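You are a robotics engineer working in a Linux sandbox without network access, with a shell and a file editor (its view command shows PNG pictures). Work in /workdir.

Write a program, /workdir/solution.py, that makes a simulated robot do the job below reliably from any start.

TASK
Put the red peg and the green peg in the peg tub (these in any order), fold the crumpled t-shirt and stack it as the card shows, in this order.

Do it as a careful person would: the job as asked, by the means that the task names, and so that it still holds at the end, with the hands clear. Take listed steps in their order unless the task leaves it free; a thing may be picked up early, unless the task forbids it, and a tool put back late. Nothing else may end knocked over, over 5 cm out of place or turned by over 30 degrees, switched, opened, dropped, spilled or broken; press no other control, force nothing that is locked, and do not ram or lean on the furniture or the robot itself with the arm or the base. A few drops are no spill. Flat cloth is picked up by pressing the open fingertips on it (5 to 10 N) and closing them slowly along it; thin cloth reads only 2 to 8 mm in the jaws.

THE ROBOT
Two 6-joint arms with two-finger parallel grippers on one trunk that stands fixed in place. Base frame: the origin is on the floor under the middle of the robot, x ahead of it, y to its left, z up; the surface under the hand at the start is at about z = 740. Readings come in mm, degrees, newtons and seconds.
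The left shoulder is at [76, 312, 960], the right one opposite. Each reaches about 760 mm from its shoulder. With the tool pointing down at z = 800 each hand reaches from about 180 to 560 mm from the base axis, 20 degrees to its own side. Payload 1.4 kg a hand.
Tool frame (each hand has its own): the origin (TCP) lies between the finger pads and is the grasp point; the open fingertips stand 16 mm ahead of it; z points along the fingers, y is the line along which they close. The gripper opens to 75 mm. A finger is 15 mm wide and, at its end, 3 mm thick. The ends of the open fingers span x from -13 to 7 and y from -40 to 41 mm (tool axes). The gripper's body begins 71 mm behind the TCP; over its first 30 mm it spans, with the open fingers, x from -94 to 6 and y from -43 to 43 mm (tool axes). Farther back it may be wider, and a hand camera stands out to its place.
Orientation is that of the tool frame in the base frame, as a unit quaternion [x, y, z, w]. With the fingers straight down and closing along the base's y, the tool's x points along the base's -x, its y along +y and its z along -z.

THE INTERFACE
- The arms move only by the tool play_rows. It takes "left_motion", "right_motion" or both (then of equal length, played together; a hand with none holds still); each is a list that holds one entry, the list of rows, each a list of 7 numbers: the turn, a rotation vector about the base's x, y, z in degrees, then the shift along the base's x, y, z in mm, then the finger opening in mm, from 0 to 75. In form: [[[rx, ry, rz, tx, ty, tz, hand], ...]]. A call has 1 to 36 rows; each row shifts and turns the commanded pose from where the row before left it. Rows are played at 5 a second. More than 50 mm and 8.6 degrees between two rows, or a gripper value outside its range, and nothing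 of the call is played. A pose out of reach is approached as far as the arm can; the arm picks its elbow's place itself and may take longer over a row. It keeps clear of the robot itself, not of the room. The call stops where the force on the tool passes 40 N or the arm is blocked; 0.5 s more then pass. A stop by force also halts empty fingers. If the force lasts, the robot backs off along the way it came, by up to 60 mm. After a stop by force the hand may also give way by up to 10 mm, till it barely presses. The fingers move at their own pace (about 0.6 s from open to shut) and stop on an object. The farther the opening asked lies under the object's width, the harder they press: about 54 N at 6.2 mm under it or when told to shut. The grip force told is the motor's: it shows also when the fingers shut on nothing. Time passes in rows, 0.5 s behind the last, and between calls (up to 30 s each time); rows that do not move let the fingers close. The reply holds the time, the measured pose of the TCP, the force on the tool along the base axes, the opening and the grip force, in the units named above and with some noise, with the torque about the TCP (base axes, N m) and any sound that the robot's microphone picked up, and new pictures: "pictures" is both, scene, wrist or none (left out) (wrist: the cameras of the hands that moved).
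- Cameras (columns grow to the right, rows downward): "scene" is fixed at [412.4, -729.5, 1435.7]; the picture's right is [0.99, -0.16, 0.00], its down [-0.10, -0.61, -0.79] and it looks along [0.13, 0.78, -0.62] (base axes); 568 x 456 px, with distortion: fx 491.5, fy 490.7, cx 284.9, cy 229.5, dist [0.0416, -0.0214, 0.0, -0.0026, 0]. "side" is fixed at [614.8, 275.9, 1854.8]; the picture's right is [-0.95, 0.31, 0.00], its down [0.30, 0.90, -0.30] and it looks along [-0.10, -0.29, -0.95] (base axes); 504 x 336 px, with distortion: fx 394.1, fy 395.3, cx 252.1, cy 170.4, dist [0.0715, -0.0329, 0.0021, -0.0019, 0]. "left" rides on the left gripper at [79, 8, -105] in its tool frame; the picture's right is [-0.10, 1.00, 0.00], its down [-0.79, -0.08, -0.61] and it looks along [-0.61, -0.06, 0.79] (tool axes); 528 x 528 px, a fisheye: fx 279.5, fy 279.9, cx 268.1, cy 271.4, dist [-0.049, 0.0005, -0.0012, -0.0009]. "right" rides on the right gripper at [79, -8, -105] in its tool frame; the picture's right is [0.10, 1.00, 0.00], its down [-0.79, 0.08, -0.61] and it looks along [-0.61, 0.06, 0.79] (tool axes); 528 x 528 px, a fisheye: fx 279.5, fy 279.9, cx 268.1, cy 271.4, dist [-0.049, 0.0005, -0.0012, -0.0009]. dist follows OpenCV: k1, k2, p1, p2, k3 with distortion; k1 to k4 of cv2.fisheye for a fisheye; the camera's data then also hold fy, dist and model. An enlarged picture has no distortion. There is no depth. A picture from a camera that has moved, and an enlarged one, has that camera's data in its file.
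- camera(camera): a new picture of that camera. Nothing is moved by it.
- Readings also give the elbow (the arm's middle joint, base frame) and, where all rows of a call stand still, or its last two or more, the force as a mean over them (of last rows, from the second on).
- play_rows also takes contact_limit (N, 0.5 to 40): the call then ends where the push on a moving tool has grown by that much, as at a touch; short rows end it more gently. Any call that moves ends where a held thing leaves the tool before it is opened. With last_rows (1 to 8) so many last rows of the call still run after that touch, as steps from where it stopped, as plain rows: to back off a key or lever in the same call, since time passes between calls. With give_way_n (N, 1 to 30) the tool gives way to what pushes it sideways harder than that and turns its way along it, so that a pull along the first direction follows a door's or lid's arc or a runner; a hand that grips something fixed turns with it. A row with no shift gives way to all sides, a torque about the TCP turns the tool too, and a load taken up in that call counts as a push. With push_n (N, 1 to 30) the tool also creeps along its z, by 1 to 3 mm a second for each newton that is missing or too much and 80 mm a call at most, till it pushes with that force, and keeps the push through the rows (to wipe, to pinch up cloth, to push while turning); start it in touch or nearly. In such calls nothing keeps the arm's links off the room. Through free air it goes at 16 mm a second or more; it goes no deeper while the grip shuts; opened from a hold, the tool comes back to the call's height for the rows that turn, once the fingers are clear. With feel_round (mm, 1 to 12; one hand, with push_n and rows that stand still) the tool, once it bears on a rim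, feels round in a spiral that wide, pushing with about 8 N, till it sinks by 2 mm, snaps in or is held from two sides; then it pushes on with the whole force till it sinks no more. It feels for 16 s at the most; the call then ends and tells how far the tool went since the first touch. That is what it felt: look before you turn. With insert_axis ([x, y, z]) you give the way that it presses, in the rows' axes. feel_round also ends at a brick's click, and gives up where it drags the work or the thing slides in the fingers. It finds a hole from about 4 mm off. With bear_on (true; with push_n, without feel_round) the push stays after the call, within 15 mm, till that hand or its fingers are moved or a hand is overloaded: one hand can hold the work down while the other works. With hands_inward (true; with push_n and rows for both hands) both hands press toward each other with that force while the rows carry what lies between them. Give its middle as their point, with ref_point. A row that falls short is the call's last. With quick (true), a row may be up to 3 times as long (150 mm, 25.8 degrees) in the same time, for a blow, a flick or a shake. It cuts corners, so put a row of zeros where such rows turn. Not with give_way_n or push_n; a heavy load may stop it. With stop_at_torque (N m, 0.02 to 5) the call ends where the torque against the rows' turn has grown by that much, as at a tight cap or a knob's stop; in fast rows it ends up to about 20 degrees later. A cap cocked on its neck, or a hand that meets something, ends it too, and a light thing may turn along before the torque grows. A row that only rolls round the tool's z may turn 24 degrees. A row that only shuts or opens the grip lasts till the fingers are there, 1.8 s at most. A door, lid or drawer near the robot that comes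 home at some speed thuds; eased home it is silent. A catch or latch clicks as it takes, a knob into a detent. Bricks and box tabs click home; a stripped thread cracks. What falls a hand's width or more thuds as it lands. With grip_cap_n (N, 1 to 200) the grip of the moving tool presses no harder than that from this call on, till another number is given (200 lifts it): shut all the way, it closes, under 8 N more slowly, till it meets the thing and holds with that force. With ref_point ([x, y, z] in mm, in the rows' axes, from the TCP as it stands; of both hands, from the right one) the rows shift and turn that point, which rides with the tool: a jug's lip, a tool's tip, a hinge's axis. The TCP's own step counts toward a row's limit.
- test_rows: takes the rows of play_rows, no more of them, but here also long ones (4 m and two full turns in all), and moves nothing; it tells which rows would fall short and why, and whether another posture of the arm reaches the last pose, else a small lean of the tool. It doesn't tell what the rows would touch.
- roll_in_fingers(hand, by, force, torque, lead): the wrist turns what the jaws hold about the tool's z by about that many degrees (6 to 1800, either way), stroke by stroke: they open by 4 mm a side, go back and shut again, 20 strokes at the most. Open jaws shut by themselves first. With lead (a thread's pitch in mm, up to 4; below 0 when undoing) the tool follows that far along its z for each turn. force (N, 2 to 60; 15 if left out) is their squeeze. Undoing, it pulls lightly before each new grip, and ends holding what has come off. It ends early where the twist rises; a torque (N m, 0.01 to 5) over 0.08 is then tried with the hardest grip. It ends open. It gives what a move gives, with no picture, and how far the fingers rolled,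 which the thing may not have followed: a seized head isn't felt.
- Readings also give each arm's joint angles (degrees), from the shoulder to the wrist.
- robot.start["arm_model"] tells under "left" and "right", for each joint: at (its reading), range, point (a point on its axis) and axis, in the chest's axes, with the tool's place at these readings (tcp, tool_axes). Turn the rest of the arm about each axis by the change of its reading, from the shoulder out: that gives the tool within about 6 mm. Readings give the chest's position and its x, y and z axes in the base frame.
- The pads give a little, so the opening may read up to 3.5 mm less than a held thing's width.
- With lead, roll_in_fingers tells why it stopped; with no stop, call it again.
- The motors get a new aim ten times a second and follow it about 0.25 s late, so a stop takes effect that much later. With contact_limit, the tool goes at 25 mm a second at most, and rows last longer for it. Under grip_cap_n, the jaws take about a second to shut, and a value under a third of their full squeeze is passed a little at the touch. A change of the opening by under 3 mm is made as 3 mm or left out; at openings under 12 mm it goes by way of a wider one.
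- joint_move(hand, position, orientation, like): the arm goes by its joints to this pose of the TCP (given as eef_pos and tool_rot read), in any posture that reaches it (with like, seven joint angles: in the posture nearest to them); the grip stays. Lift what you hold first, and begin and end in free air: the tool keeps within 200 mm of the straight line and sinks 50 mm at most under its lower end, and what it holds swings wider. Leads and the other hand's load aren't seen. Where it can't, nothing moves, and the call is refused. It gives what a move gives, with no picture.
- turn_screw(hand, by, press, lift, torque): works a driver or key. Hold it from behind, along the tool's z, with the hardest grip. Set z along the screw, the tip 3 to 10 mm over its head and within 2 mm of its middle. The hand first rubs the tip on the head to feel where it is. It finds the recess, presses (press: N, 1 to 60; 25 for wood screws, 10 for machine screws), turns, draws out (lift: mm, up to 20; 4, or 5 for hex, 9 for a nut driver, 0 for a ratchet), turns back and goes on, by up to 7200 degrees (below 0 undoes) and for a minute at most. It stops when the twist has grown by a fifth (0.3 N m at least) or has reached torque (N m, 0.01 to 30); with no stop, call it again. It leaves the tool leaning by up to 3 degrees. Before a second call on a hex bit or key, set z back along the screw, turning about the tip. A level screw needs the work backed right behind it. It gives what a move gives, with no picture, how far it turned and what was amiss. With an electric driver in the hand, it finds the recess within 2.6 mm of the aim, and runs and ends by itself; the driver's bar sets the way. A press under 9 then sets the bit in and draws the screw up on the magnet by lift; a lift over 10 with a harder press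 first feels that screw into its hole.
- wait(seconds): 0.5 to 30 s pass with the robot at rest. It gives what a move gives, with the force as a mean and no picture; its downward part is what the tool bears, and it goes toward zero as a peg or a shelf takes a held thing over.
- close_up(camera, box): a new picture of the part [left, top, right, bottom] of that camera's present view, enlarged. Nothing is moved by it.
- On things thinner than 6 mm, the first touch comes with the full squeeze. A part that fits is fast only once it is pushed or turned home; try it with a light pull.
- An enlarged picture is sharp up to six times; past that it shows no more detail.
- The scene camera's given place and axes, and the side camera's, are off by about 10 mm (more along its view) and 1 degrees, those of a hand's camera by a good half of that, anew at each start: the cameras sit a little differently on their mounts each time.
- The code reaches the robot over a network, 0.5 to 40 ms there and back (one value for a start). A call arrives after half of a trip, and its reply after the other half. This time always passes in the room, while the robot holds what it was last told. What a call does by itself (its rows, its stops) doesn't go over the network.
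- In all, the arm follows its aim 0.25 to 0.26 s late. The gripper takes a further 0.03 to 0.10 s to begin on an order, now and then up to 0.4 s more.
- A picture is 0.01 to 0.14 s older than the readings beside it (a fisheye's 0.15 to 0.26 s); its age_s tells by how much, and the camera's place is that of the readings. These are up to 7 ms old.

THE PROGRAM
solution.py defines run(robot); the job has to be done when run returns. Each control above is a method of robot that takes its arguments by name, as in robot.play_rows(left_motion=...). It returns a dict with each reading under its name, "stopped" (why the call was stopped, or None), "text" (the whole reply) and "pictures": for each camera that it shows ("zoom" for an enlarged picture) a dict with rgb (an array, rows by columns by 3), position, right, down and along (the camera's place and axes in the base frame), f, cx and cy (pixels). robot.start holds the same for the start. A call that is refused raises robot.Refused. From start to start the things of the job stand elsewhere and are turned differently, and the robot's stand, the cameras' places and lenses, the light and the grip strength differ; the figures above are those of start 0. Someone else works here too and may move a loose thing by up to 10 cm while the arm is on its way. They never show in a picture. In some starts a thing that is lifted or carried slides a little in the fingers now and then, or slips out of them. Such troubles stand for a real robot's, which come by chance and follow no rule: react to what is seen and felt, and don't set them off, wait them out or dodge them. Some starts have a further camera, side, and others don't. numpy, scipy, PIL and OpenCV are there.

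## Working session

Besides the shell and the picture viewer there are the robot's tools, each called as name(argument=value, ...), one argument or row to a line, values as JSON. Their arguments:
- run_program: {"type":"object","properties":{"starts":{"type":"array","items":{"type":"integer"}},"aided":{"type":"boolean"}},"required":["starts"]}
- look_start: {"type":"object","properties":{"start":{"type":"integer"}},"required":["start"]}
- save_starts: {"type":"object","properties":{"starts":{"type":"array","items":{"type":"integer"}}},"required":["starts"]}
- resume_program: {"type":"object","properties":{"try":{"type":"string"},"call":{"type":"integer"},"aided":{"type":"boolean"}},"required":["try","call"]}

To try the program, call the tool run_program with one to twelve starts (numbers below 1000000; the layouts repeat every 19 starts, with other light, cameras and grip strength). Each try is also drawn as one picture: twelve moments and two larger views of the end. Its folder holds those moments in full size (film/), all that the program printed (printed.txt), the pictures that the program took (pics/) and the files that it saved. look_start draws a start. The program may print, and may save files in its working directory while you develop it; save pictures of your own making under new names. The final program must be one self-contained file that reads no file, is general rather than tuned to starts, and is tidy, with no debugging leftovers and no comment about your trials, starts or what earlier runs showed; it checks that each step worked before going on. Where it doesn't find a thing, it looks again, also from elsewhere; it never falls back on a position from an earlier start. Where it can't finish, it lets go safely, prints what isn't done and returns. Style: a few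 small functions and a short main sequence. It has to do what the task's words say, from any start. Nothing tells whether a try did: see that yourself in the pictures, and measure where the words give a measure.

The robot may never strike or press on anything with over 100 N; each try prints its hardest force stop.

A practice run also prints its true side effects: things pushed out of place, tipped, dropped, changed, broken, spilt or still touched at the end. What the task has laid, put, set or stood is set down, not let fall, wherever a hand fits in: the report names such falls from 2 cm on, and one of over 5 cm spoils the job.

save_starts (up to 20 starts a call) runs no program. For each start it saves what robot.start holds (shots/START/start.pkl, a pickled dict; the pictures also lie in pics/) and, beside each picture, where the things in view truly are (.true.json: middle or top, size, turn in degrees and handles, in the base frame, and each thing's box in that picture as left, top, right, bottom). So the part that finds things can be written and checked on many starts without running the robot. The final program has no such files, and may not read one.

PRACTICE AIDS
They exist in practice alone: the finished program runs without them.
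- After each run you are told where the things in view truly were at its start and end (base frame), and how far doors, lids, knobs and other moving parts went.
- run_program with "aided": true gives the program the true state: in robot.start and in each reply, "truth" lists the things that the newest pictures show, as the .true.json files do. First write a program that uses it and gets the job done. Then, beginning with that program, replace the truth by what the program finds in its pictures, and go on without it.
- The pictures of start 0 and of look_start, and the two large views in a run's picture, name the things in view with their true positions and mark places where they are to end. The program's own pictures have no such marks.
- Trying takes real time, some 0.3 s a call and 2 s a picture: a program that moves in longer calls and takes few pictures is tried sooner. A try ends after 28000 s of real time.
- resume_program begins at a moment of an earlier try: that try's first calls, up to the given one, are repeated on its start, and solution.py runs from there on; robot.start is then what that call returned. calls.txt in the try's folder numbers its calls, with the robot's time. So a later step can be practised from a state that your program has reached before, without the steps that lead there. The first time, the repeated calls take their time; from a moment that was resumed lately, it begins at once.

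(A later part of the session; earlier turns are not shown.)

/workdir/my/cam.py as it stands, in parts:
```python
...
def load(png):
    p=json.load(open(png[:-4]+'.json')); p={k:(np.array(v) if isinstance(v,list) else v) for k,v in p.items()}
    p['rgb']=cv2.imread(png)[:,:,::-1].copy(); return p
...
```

View /workdir/my/a.png

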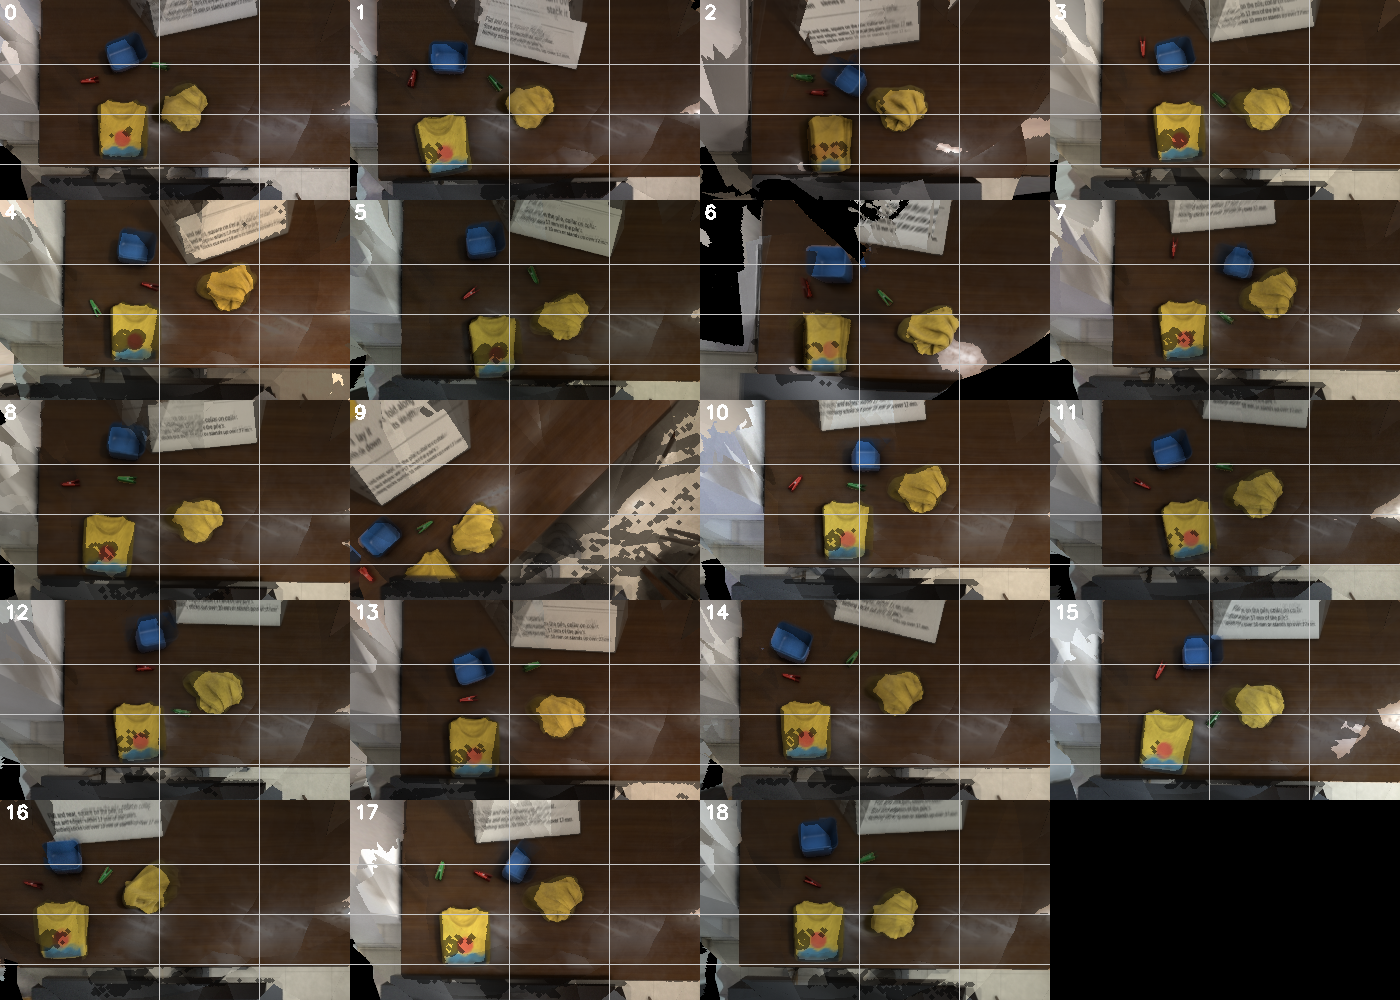

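```bash
cd /workdir
ls shots/0 shots/0/pics; python3 - <<'EOF'
import json,glob
import numpy as np
def things(i):
    T=[]
    for f in glob.glob(f'/workdir/shots/{i}/**/*.true.json',recursive=True):
        d=json.load(open(f)); T+=d if isinstance(d,list) else d.get('things',[])
    return T
print([t for t in things(0) if 'peg' in t['name']][:3])
for i in range(19):
    T=things(i); out=[]
    for n in ('red peg','green peg','peg tub','folded yellow t-shirt'):
        c=[t for t in T if t['name']==n and 'centre' in t]
        if c:
            t=max(c,key=lambda t:t['centre'][2]); p=np.array(t['centre'][:2])
            rl,rr=np.linalg.norm(p-(60,300)),np.linalg.norm(p-(60,-300)); b=np.degrees(np.arctan2(*(p-(60,300 if rl<rr else -300))[::-1]))
            out.append('%s %s y%d r%d/%d rel%d'%(n[:5],p.astype(int),t['yaw'],rl,rr,(t['yaw']-b+90)%180-90))
        else: out.append(n[:5]+' -')
    print(i,' | '.join(out))
EOF
```

```text
shots/0:
pics
start.pkl

shots/0/pics:
000_left.json
000_left.png
000_left.true.json
000_right.json
000_right.png
000_right.true.json
000_scene.json
000_scene.png
000_scene.true.json
000_side.json
000_side.png
000_side.true.json
[{'name': 'red peg', 'centre': [528.0, 279.0, 747.0], 'size': [72.0, 21.0, 15.0], 'yaw': -81.0, 'tilt': 0, 'foot_top_z': [740.0, 755.0], 'box': [268, 274, 286, 302]}, {'name': 'peg tub', 'top': [612.0, 145.0, 744.0], 'size': [112.0, 82.0], 'yaw': -69.0}, {'name': 'green peg', 'centre': [588.0, 2.0, 747.0], 'size': [72.0, 21.0, 15.0], 'yaw': -97.0, 'tilt': 0, 'foot_top_z': [740.0, 755.0], 'box': [220, 186, 230, 211]}]
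0 red p [528 279] y-81 r468/744 rel-78 | green [588   2] y-97 r606/608 rel-67 | peg t [612 145] y-69 r573/709 rel-53 | folde [338 155] y-91 r313/533 rel-63
1 red p [544 384] y161 r491/837 rel-28 | green [524  64] y-139 r520/589 rel67 | peg t - | folde [289 263] y-81 r231/607 rel-71
2 red p [480 167] y-90 r440/628 rel-72 | green [539 221] y-96 r485/707 rel-86 | peg t [523  34] y-121 r533/570 rel88 | folde [280 123] y-87 r282/476 rel-48
3 red p [661 269] y1 r601/827 rel3 | green [460 -35] y-133 r521/479 rel13 | peg t - | folde [336 130] y-87 r324/510 rel-55
4 red p [512  42] y-105 r520/566 rel-75 | green [422 256] y-151 r364/663 rel35 | peg t - | folde [330 106] y-91 r332/487 rel-55
5 red p [478 160] y-53 r440/621 rel-34 | green [555 -94] y26 r632/536 rel3 | peg t - | folde [283  70] y-85 r320/432 rel-39
6 red p [491 198] y-164 r442/658 rel29 | green [468 -95] y-135 r567/456 rel18 | peg t [558  88] y-90 r541/631 rel-66 | folde [287 130] y-89 r283/486 rel-52
7 red p [656 147] y-7 r615/745 rel7 | green [392 -62] y-124 r491/408 rel20 | peg t [ 588 -114] y-103 r670/559 rel57 | folde [339 109] y-86 r338/495 rel-51
8 red p [514 354] y-82 r457/796 rel-88 | green [534 137] y-96 r501/644 rel-77 | peg t - | folde [285 207] y-95 r243/554 rel-72
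9 red p [158 562] y39 r279/867 rel-30 | green [348 335] y124 r290/697 rel-62 | peg t [297 492] y-45 r305/826 rel-84 | folde [127 297] y-46 r67/600 rel-43
10 red p [519 255] y139 r461/720 rel-35 | green [508  20] y-102 r528/550 rel-69 | peg t [606 -23] y-90 r634/612 rel63 | folde [336  64] y-90 r363/456 rel-49
11 red p [514 268] y62 r455/727 rel66 | green [583 -59] y-95 r634/575 rel60 | peg t - | folde [338  93] y-81 r346/481 rel-44
12 red p [578  63] y88 r569/632 rel-67 | green [407 -87] y-104 r519/407 rel44 | peg t - | folde [330  93] y-86 r340/476 rel-48
13 red p [458 167] y-80 r419/613 rel-61 | green [591 -87] y108 r657/572 rel86 | peg t [564 155] y-69 r524/679 rel-52 | folde [278 148] y-89 r265/498 rel-54
14 red p [543 275] y-105 r483/750 rel77 | green [620  32] y142 r620/651 rel-12 | peg t - | folde [336 216] y-89 r288/585 rel-72
15 red p [566 199] y-28 r515/710 rel-16 | green [383 -14] y146 r450/431 rel-75 | peg t [617  52] y-87 r609/658 rel-62 | folde [295 176] y-98 r265/530 rel-70
16 red p [516 502] y-102 r498/922 rel54 | green [550 220] y-38 r496/714 rel-28 | peg t - | folde [335 381] y-87 r286/734 rel76
17 red p [552 112] y-114 r526/641 rel86 | green [567 277] y164 r507/768 rel-13 | peg t [583 -26] y-28 r616/590 rel-55 | folde [313 180] y-88 r280/542 rel-62
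18 red p [522 191] y64 r474/674 rel77 | green [620 -22] y-67 r645/625 rel86 | peg t - | folde [337 170] y-91 r305/545 rel-65
```

```bash
cd /workdir; ls; ls my; nproc; free -g
```

```text
my
pics
runs
shots
solution.py
start0
a.png
b.png
ba.py
build.sh
c1.py
c2.py
c3.py
c4.py
c5.py
cam.py
caps.npy
caps.npz
coll.py
dev.py
e1.py
e10.py
e11.py
e12.py
e13.py
e14.py
e2.py
e3.py
e4.py
e5.py
e6.py
e7.py
e8.py
e9.py
kin.py
lib.py
maps.py
motion.py
o1
o2
pics.py
rig.py
scene0.png
scene1.png
see.py
show.py
side0.png
side1.png
sv.py
t1.py
t2.py
t3.py
t4.py
t5.py
t6.py
t7.py
t8.py
t9.py
tab.py
tops.py
2
               total        used        free      shared  buff/cache   available
Mem:               3           0           3           0           0           3
Swap:              0           0           0
```

```bash
cd /workdir; for f in my/build.sh my/kin.py my/see.py my/rig.py; do echo "=== $f"; cat $f; done
```

```text
=== my/build.sh
#!/bin/bash
cd /workdir; cat "$@" > solution.py; python3 -c "import ast;ast.parse(open('solution.py').read())"; date
=== my/kin.py
import cv2
import numpy as np
from scipy import ndimage, optimize
from scipy.spatial.transform import Rotation as Rot

TABLE = 740.0
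BASE = {'left': np.array([60.0, 300.0, 960.0]), 'right': np.array([60.0, -300.0, 960.0])}
UP = np.array([0.0, 0.0, 1.0])
OPEN = 75.0
TIP = np.array([0.0, 0.0, 16.0])
HAND_CORNERS = np.array([[79, 0, -121], [-94, 43, -100], [-94, -43, -100], [6, 43, -100], [6, -43, -100]])


# ---------------------------------------------------------------- geometry of the arms

def unit(v):
    return v / np.maximum(np.linalg.norm(v, axis=-1, keepdims=True), 1e-9)


def length(v):
    return np.linalg.norm(v, axis=-1)


def heading(v):
    return np.degrees(np.arctan2(v[1], v[0]))


def way(angle):
    return np.array([np.cos(np.radians(angle)), np.sin(np.radians(angle))])


def wrap(angle):
    return (angle + 180) % 360 - 180


def at(xy, height):
    return np.array([xy[0], xy[1], TABLE + height])


def turn(vector):
    """The matrix of a rotation vector in degrees."""
    return cv2.Rodrigues(np.radians(vector))[0]


def tool(yaw, tilt=0.0, lean=0.0):
    """Tool axes: fingers down, tipped by tilt toward the heading yaw, closing across that heading."""
    return turn(yaw * UP) @ turn([0, -tilt, 0]) @ turn([lean, 0, 0]) @ np.diag([-1.0, 1.0, -1.0])


def bearing(hand, pos):
    return heading(np.asarray(pos)[:2] - BASE[hand][:2])


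def posture(hand, tip, rot):
    """The arm's angles for a pose of the fingertips (swing, shoulder, bend, pitch, lean, roll) and its stretch."""
    x, z = rot[:, 0], rot[:, 2]
    wrist = tip - 182.3 * z - 44.0 * x - BASE[hand]
    swing = np.arctan2(wrist[1], wrist[0])
    out, side = np.array([np.cos(swing), np.sin(swing), 0]), np.array([-np.sin(swing), np.cos(swing), 0])
    pitch = np.arctan2(z @ out, -z[2])
    ahead = np.cos(pitch) * out + np.sin(pitch) * UP
    far, high = wrist @ out - 20 - 74 * np.sin(pitch), wrist[2] + 74 * np.cos(pitch)
    span = np.hypot(far, high)
    bend = np.arccos(max(-1, min(1, (span ** 2 - 264 ** 2 - 252.2 ** 2) / (2 * 264 * 252.2))))
    shoulder = np.arctan2(far, high) - np.arctan2(252.2 * np.sin(bend), 264 + 252.2 * np.cos(bend))
    return *np.degrees([swing, shoulder, bend, pitch, np.arcsin(z @ side), np.arctan2(-rot[:, 1] @ ahead, -x @ ahead)]), span


def slack(hand, tip, rot):
    """How far a pose of the fingertips lies inside the arm's limits (degrees; 2 mm count as one)."""
    swing, shoulder, bend, pitch, lean, roll, span = posture(hand, tip, rot)
    parts = tip + HAND_CORNERS @ rot.T
    return min(110 - abs(swing), shoulder + 60, 115 - shoulder, 143 - bend, 87 - abs(166.2 - pitch - shoulder - bend),
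               75 - abs(lean), 116 - abs(roll), (514 - span) / 2, np.maximum(parts[:, 0] - 176, parts[:, 2] - 925).min() / 2)


def within_reach(hand, tip, rot):
    """The tool axes, rolled back and pitched no more than the arm needs to bring the fingertips to tip."""
    axis = np.r_[way(bearing(hand, tip) - 90), 0]

    def pitched(pitch):
        axes = turn(pitch * axis) @ rot
        roll = posture(hand, tip, axes)[5]
        return axes @ turn((roll - np.clip(roll, -112, 112)) * UP)

    room = lambda pitch: min(2, slack(hand, tip, pitched(pitch)))
    if room(0) >= 2:
        return pitched(0)
    best = max(sorted(range(-60, 131, 10), key=abs), key=room)
    for step in np.sign(best) * np.array([5, 2.5, 1.2, 0.6]):
        best -= step * (room(best - step) >= 2)
    return pitched(best)


def bent(hand, pos, rot, errors):
    """The true pose of the tool, from the pose read and its errors (turn and shift, in the arm's own plane)."""
    plane = turn(bearing(hand, pos) * UP)
    return pos + plane @ errors[3:6], turn(plane @ errors[:3]) @ rot
=== my/see.py


# ---------------------------------------------------------------- cameras

class View:
    """A picture and the pose of its camera."""

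    def __init__(self, picture, hidden=None):
        self.rgb, self.place = picture['rgb'], np.array(picture['position'], float)
        self.axes = np.array([picture[k] for k in ('right', 'down', 'along')], float)
        self.focal = np.array([picture['f'], picture.get('fy', picture['f'])])
        self.centre = np.array([picture['cx'], picture['cy']])
        self.dist = np.array(picture.get('dist', np.zeros(4)))
        self.fisheye = picture.get('model') == 'fisheye'
        self.hidden = np.zeros(self.rgb.shape[:2], bool) if hidden is None else hidden

    def pixels(self, points):
        d = (points - self.place) @ self.axes.T
        r = np.hypot(d[..., 0], d[..., 1]) + 1e-9
        angle = np.arctan2(r, d[..., 2])
        t = angle if self.fisheye else np.tan(np.minimum(angle, 1.0))
        t = t * (1 + t * t * (self.dist[0] + t * t * self.dist[1]))
        return np.where((angle < (1.04 if self.fisheye else 0.85))[..., None], d[..., :2] * (t / r)[..., None] * self.focal + self.centre, -99)

    def rays(self, pixels):
        """Directions of pixels in the camera's own axes."""
        p = (pixels - self.centre) / self.focal
        t = r = np.linalg.norm(p, axis=-1, keepdims=True)
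        for _ in range(6):
            t = r / (1 + t * t * (self.dist[0] + t * t * self.dist[1]))
        angle = t if self.fisheye else np.arctan(t)
        return np.concatenate([unit(p) * np.sin(angle), np.cos(angle)], -1)

    def toward(self, xy):
        """The direction of a place on the table, in the camera's own axes."""
        return unit(at(xy, 0) - self.place) @ self.axes.T

    def above(self, grid, height=0.0):
        """The picture as seen from straight above, on a level plane, and where it shows that plane."""
        uv = self.pixels(grid.points(height)).astype(np.float32)
        return cv2.remap(self.rgb, uv, None, cv2.INTER_LINEAR), cv2.remap(np.uint8(~self.hidden), uv, None, cv2.INTER_NEAREST) > 0


class Grid:
    """Cells on the table: rows run along x, columns along y."""

    def __init__(self, low, high, cell):
        self.low, self.cell = np.array(low, float), cell
        self.shape = tuple(np.ceil((np.array(high) - self.low) / cell).astype(int))

    def xy(self, cells):
        return self.low + np.asarray(cells) * self.cell

    def cells(self, xy):
        return (np.asarray(xy)[..., :2] - self.low) / self.cell

    def points(self, height=0.0):
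        return np.dstack([self.xy(np.moveaxis(np.indices(self.shape), 0, -1)), np.full(self.shape, TABLE + height)])


def colours(rgb):
    """Masks of the colours that matter."""
    hue, sat, val = np.moveaxis(cv2.cvtColor(cv2.GaussianBlur(rgb, (0, 0), 0.7).astype(np.float32) / 255, cv2.COLOR_RGB2HSV), -1, 0)
    lit = val > 0.1
    return {'yellow': lit & (hue > 38) & (hue < 75) & (sat > 0.42), 'wood': lit & (hue > 12) & (hue < 36) & (sat > 0.25),
            'red': lit & ((hue < 11) | (hue > 345)) & (sat > 0.5), 'green': lit & (hue > 85) & (hue < 160) & (sat > 0.35),
            'blue': lit & (hue > 170) & (hue < 240) & (sat > 0.3), 'grey': (sat < 0.3) | (val < 0.15)}


def finger_mask(views):
    """The pixels of a hand's camera that show its own gripper: dark and colourless in every view."""
    rgb = np.array([cv2.GaussianBlur(v.rgb, (0, 0), 0.8) for v in views], float)
    chroma = np.sort(rgb.max(-1) - rgb.min(-1), axis=0)[-2:].mean(0)
    parts, _ = ndimage.label(ndimage.binary_opening(chroma < 0.4 * np.median(chroma[120:220, 150:380])))
    return (parts > 0) & np.isin(parts, parts[344, 150:390])


def finger_tips(mask):
    """The pixels of the two fingertips."""
    tips = []
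    for left in (150, 290):
        parts, _ = ndimage.label(mask[200:345, left:left + 100])
        part = np.argwhere(parts == np.bincount(parts[-1][parts[-1] > 0]).argmax())
        tips.append(part[part[:, 0] <= part[:, 0].min() + 2].mean(0)[::-1] + [left, 199])
    return np.array(tips)


def grain(view):
    """The table's grain as seen from above, and the places where a whole patch of it shows."""
    rgb, seen = view.above(MAP)
    near = length(MAP.points() - view.place) < 2.2 * (view.place[2] - TABLE)
    wood = np.float32(ndimage.minimum_filter(seen & near & (ndimage.uniform_filter(np.float32(colours(rgb)['wood']), 3) > 0.5), 7))
    grey = np.log(rgb[..., :2].sum(-1, dtype=np.float32) + 20)
    fine, broad = (cv2.GaussianBlur(grey * wood, (0, 0), s) / (cv2.GaussianBlur(wood, (0, 0), s) + 1e-6) for s in (0.9, 5))
    return (fine - broad) * wood, ndimage.uniform_filter(wood, 2 * PATCH + 1) > 0.85


def shifts(one, other, reach, most):
    """Patches of grain that two views share: their cells in each, and how sure each direction is."""
    found, edge = [], PATCH + reach
    shared = np.argwhere((one[1] & other[1])[edge:-edge:18, edge:-edge:18]) * 18 + edge
    for r, c in shared[::1 + len(shared) // most]:
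        patch = one[0][r - PATCH:r + PATCH + 1, c - PATCH:c + PATCH + 1]
        score = cv2.matchTemplate(other[0][r - edge:r + edge + 1, c - edge:c + edge + 1], patch, cv2.TM_CCOEFF_NORMED)
        i, j = np.unravel_index(score.argmax(), score.shape)
        if score[i, j] > 0.6 and 0 < i < 2 * reach and 0 < j < 2 * reach:
            s = score[i - 1:i + 2, j - 1:j + 2]
            twist = (s[0, 2] + s[2, 0] - s[0, 0] - s[2, 2]) / 4
            sharp = np.array([[2 * s[1, 1] - s[0, 1] - s[2, 1], twist], [twist, 2 * s[1, 1] - s[1, 0] - s[1, 2]]]) + 0.002 * np.eye(2)
            if np.linalg.det(sharp) > 0:
                step = np.linalg.solve(sharp, [s[2, 1] - s[0, 1], s[1, 2] - s[1, 0]]).clip(-2, 2) / 2
                found.append(((r, c), (r + i - reach + step[0], c + j - reach + step[1]), np.linalg.cholesky(sharp / np.trace(sharp))))
    return found


def mounted(hand, pose, picture, errors):
    """The true place and axes of a hand's camera; errors: of the joints, then of the camera's mount."""
    pos, rot = bent(hand, *pose, errors)
    axes = np.array([picture[k] for k in ('right', 'down', 'along')]) @ pose[1]
    return (pos + rot @ (pose[1].T @ (picture['position'] - pose[0]) + errors[9:12]),
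            axes @ (rot @ turn(errors[6:9])).T)


def soft(gaps, scale):
    """Residuals that grow ever more slowly beyond the scale, so that false matches do little harm."""
    size = length(gaps)[:, None] + 1e-9
    return (gaps / size * scale * np.sqrt(np.log1p((size / scale) ** 2))).ravel()


def calibrate(shots, hidden, tips):
    """The errors of both arms that make all shots (hand, pose, picture) agree on the table's grain, and the views."""
    hands = [shot[0] for shot in shots]
    views = [View(picture, hidden[hand]) for hand, _, picture in shots]
    spread = np.r_[ERROR_SPREAD, ERROR_SPREAD, np.tile(PLAY_SPREAD, len(shots))]

    def errors(x):
        return dict(zip(BASE, (x * spread)[:24].reshape(2, 12)))

    def cameras(x):
        play = np.pad((x * spread)[24:].reshape(-1, 6), ((0, 0), (0, 6)))
        return map(np.array, zip(*[mounted(*shot, errors(x)[shot[0]] + p) for shot, p in zip(shots, play)]))

    def misses(x, which, rays, weights, scale):
        places, axes = cameras(x)
        d = np.einsum('npi,npij->npj', rays, axes[which])
        far = (TABLE - places[which][..., 2]) / d[..., 2]
        hits = (places[which] + d * far[..., None])[..., :2]
        out = [x, soft(np.einsum('ni,nij->nj', hits[:, 0] - hits[:, 1], weights) * (300 / far.mean(1))[:, None], scale)]
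        for hand in BASE:
            k = hands.index(hand)
            place, seen = mounted(*shots[k], np.r_[np.zeros(6), errors(x)[hand][6:]])
            pos, rot = shots[k][1]
            out.append(500 * (unit(pos + FINGERTIPS @ rot.T - place) @ seen.T - views[k].rays(tips[hand])).ravel())
        return np.concatenate(out)

    x = np.zeros(len(spread))
    for reach, scales in ((22, (10, 3)), (10, (3,)), (5, (1.5,))):
        grains = [grain(view) for view in views]
        pairs = [((i, j), [views[i].toward(MAP.xy(a)), views[j].toward(MAP.xy(b))], weight)
                 for i in range(len(views)) for j in range(i) for a, b, weight in shifts(grains[i], grains[j], reach, 50)]
        for scale in scales:
            x = optimize.least_squares(misses, x, args=(*map(np.array, zip(*pairs)), scale), max_nfev=5).x
        for view, place, axes in zip(views, *cameras(x)):
            view.place, view.axes = place, axes
        log('calib', len(pairs), round(np.median(np.abs(misses(x, *map(np.array, zip(*pairs)), 100)[len(x):])), 2))  # dev
    return errors(x), views


def chart(views):
    """The grain of the whole table, put together from several views."""
    grains = [grain(view) for view in views]
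    weights = np.array([(fine != 0) / length(MAP.points() - view.place) ** 4 for view, (fine, _) in zip(views, grains)])
    whole = (weights * [fine for fine, _ in grains]).sum(0) / (weights.sum(0) + 1e-20)
    return np.float32(whole), ndimage.uniform_filter(np.float32(whole != 0), 2 * PATCH + 1) > 0.85


def locate(shot, hidden, errors, table):
    """The view of a shot, with the play of the joints taken out by matching it to the table's grain."""
    view = View(shot[2], hidden)
    pose = lambda x: mounted(*shot, errors + np.r_[x * PLAY_SPREAD, np.zeros(6)])
    view.place, view.axes = pose(np.zeros(6))
    found = shifts(grain(view), table, 8, 90)
    if len(found) >= 8:
        rays, places, weights = map(np.array, zip(*[(view.toward(MAP.xy(a)), MAP.xy(b), w) for a, b, w in found]))

        def misses(x, scale):
            place, axes = pose(x)
            d = rays @ axes
            return np.r_[x, soft(np.einsum('ni,nij->nj', (place + d * (TABLE - place[2]) / d[:, 2:])[:, :2] - places, weights), scale)]

        x = np.zeros(6)
        for scale in (6, 1.5):
            x = optimize.least_squares(misses, x, args=(scale,), max_nfev=6).x
        view.place, view.axes = pose(x)
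        log('locate', len(found), np.round(x * PLAY_SPREAD, 1), round(np.median(np.abs(misses(x, 100)[6:])), 2))  # dev
    return view


MAP = Grid((60, -800), (860, 700), 2.0)
PATCH = 16
FINGERTIPS = np.array([[3.0, -39.5, 16.0], [3.0, 39.5, 16.0]])
ERROR_SPREAD = np.array([2, 2, 2, 2, 2, 3, 0.6, 0.6, 0.6, 5, 5, 5])
PLAY_SPREAD = np.array([0.4, 0.5, 0.8, 2, 2, 2])
=== my/rig.py


# ---------------------------------------------------------------- the two arms

def pose(xy, height, yaw, tilt=0.0, lean=0.0, grip=0.0):
    """A waypoint: the place of the fingertips, the turn of the tool and the opening."""
    return np.array([xy[0], xy[1], TABLE + height, yaw, tilt, lean, grip], float)


def other(hand):
    return 'left' if hand == 'right' else 'right'


class Rig:
    """Moves the fingertips along waypoints and takes pictures whose pose is known."""

    def __init__(self, robot):
        self.robot, self.last = robot, robot.start
        self.errors = {hand: np.zeros(12) for hand in BASE}
        self.sent, self.aim, self.hidden, self.table = {}, {}, {}, None
        for hand in BASE:
            self.settle(hand, OPEN)

    def settle(self, hand, grip):
        """Takes the place where the hand is as its aim."""
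        self.sent[hand] = self.read(hand)
        pos, rot = bent(hand, *self.sent[hand], self.errors[hand])
        yaw, tilt, lean = Rot.from_matrix(rot @ tool(0)).as_euler('ZYX', degrees=True)
        self.aim[hand] = np.r_[pos + rot @ TIP, bearing(hand, pos) + wrap(yaw - bearing(hand, pos)), -tilt, lean, grip]

    def read(self, hand):
        return np.array(self.last[hand + '_eef_pos']), Rot.from_quat(self.last[hand + '_tool_rot']).as_matrix()

    def tip(self, hand):
        pos, rot = bent(hand, *self.read(hand), self.errors[hand])
        return pos + rot @ TIP

    def width(self, hand):
        return self.last[hand + '_grip_width']

    def order(self, hand, waypoint):
        """The pose that the motors must read to bring the fingertips to a waypoint."""
        tip, rot = bent(hand, waypoint[:3], tool(*waypoint[3:6]), -self.errors[hand])
        rot = within_reach(hand, tip, rot)
        return tip - rot @ TIP, rot

    def step(self, hand, pos, rot):
        return np.r_[Rot.from_matrix(rot @ self.sent[hand][1].T).as_rotvec(degrees=True), pos - self.sent[hand][0]]

    def rows(self, goals, speed, quick):
        """Rows that take the hands from their aims to the goals together."""
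        limits = np.array([min(speed / 5, 120 if quick else 44), 25 if quick else 8.3])
        gaps = [goals[hand] - self.aim[hand] for hand in goals]
        count = int(np.ceil(max(1, *(length(gap[:3]) / limits[0] for gap in gaps), *(length(gap[3:6]) / limits[1] for gap in gaps))))
        rows = {hand: [] for hand in goals}
        for share in np.arange(1, count + 1) / count:
            waypoints = {hand: self.aim[hand] + share * gap for hand, gap in zip(goals, gaps)}
            orders = {hand: self.order(hand, waypoint) for hand, waypoint in waypoints.items()}
            parts = int(np.ceil(max(1, *(length(self.step(hand, *order)[:3]) / limits[1] for hand, order in orders.items()))))
            for left in range(parts, 0, -1):
                for hand, order in orders.items():
                    step = np.round(self.step(hand, *order) / left, 1)
                    self.sent[hand] = self.sent[hand][0] + step[3:], turn(step[:3]) @ self.sent[hand][1]
                    rows[hand].append([*step, waypoints[hand][6]])
        self.aim.update({hand: goal.copy() for hand, goal in goals.items()})
        return rows

    def play(self, rows, **options):
        """Plays rows in as many calls as they need; tells whether all were played."""
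        for first in range(0, len(next(iter(rows.values()))), 36):
            self.last = self.robot.play_rows(**{hand + '_motion': [np.array(r[first:first + 36]).tolist()] for hand, r in rows.items()}, **options)
            report(self, rows, first)  # dev
            short = bool(self.last['stopped']) or 'out of reach' in self.last['text']
            if short:
                for hand in rows:
                    self.settle(hand, rows[hand][first:first + 36][-1][6])
                return False
        return True

    def go(self, paths, speed=240.0, **options):
        """Takes each hand through its waypoints, leg by leg together."""
        paths = {hand: np.atleast_2d(path) for hand, path in paths.items()}
        legs = [self.rows({hand: path[min(i, len(path) - 1)] for hand, path in paths.items()}, pace, options.get('quick'))
                for i, pace in enumerate(np.broadcast_to(speed, max(map(len, paths.values()))))]
        return self.play({hand: [row for leg in legs for row in leg[hand]] for hand in paths}, **options)

    def shot(self, hand):
        return hand, self.read(hand), self.robot.camera(camera=hand)['pictures'][hand]

    def look(self, hand):
        self.last = self.robot.wait(seconds=0.5)
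        return locate(self.shot(hand), self.hidden[hand], self.errors[hand], self.table)

    def survey(self):
        """Looks over the table from several poses and learns the errors of both arms from that."""
        shots = []
        for poses in SURVEY:
            self.go({hand: np.r_[p, OPEN] for hand, p in zip(BASE, poses)})
            shots += [self.shot(hand) for hand in BASE]
        masks = {hand: finger_mask([View(shot[2]) for shot in shots if shot[0] == hand]) for hand in BASE}
        self.hidden = {hand: ndimage.binary_dilation(mask, iterations=3) for hand, mask in masks.items()}
        self.errors, views = calibrate(shots, self.hidden, {hand: finger_tips(mask) for hand, mask in masks.items()})
        self.table = chart(views)
        return views


SURVEY = [((300, 260, 980, -10, 0, 0), (330, -150, 980, 20, 0, 0)),
          ((430, 230, 920, 10, 0, 0), (430, -330, 920, -20, 0, 0)),
          ((480, 130, 940, -30, 12, 0), (440, -420, 950, -70, 0, 0)),
          ((350, 130, 930, -80, 0, 0), (480, -200, 930, 50, 8, 0)),
          ((335, 110, 1110, -140, -17, 18), (400, -400, 960, 60, 0, 0)),
          ((260, 300, 980, -30, 0, 0), (300, -215, 1090, 140, -20, -13))]
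```

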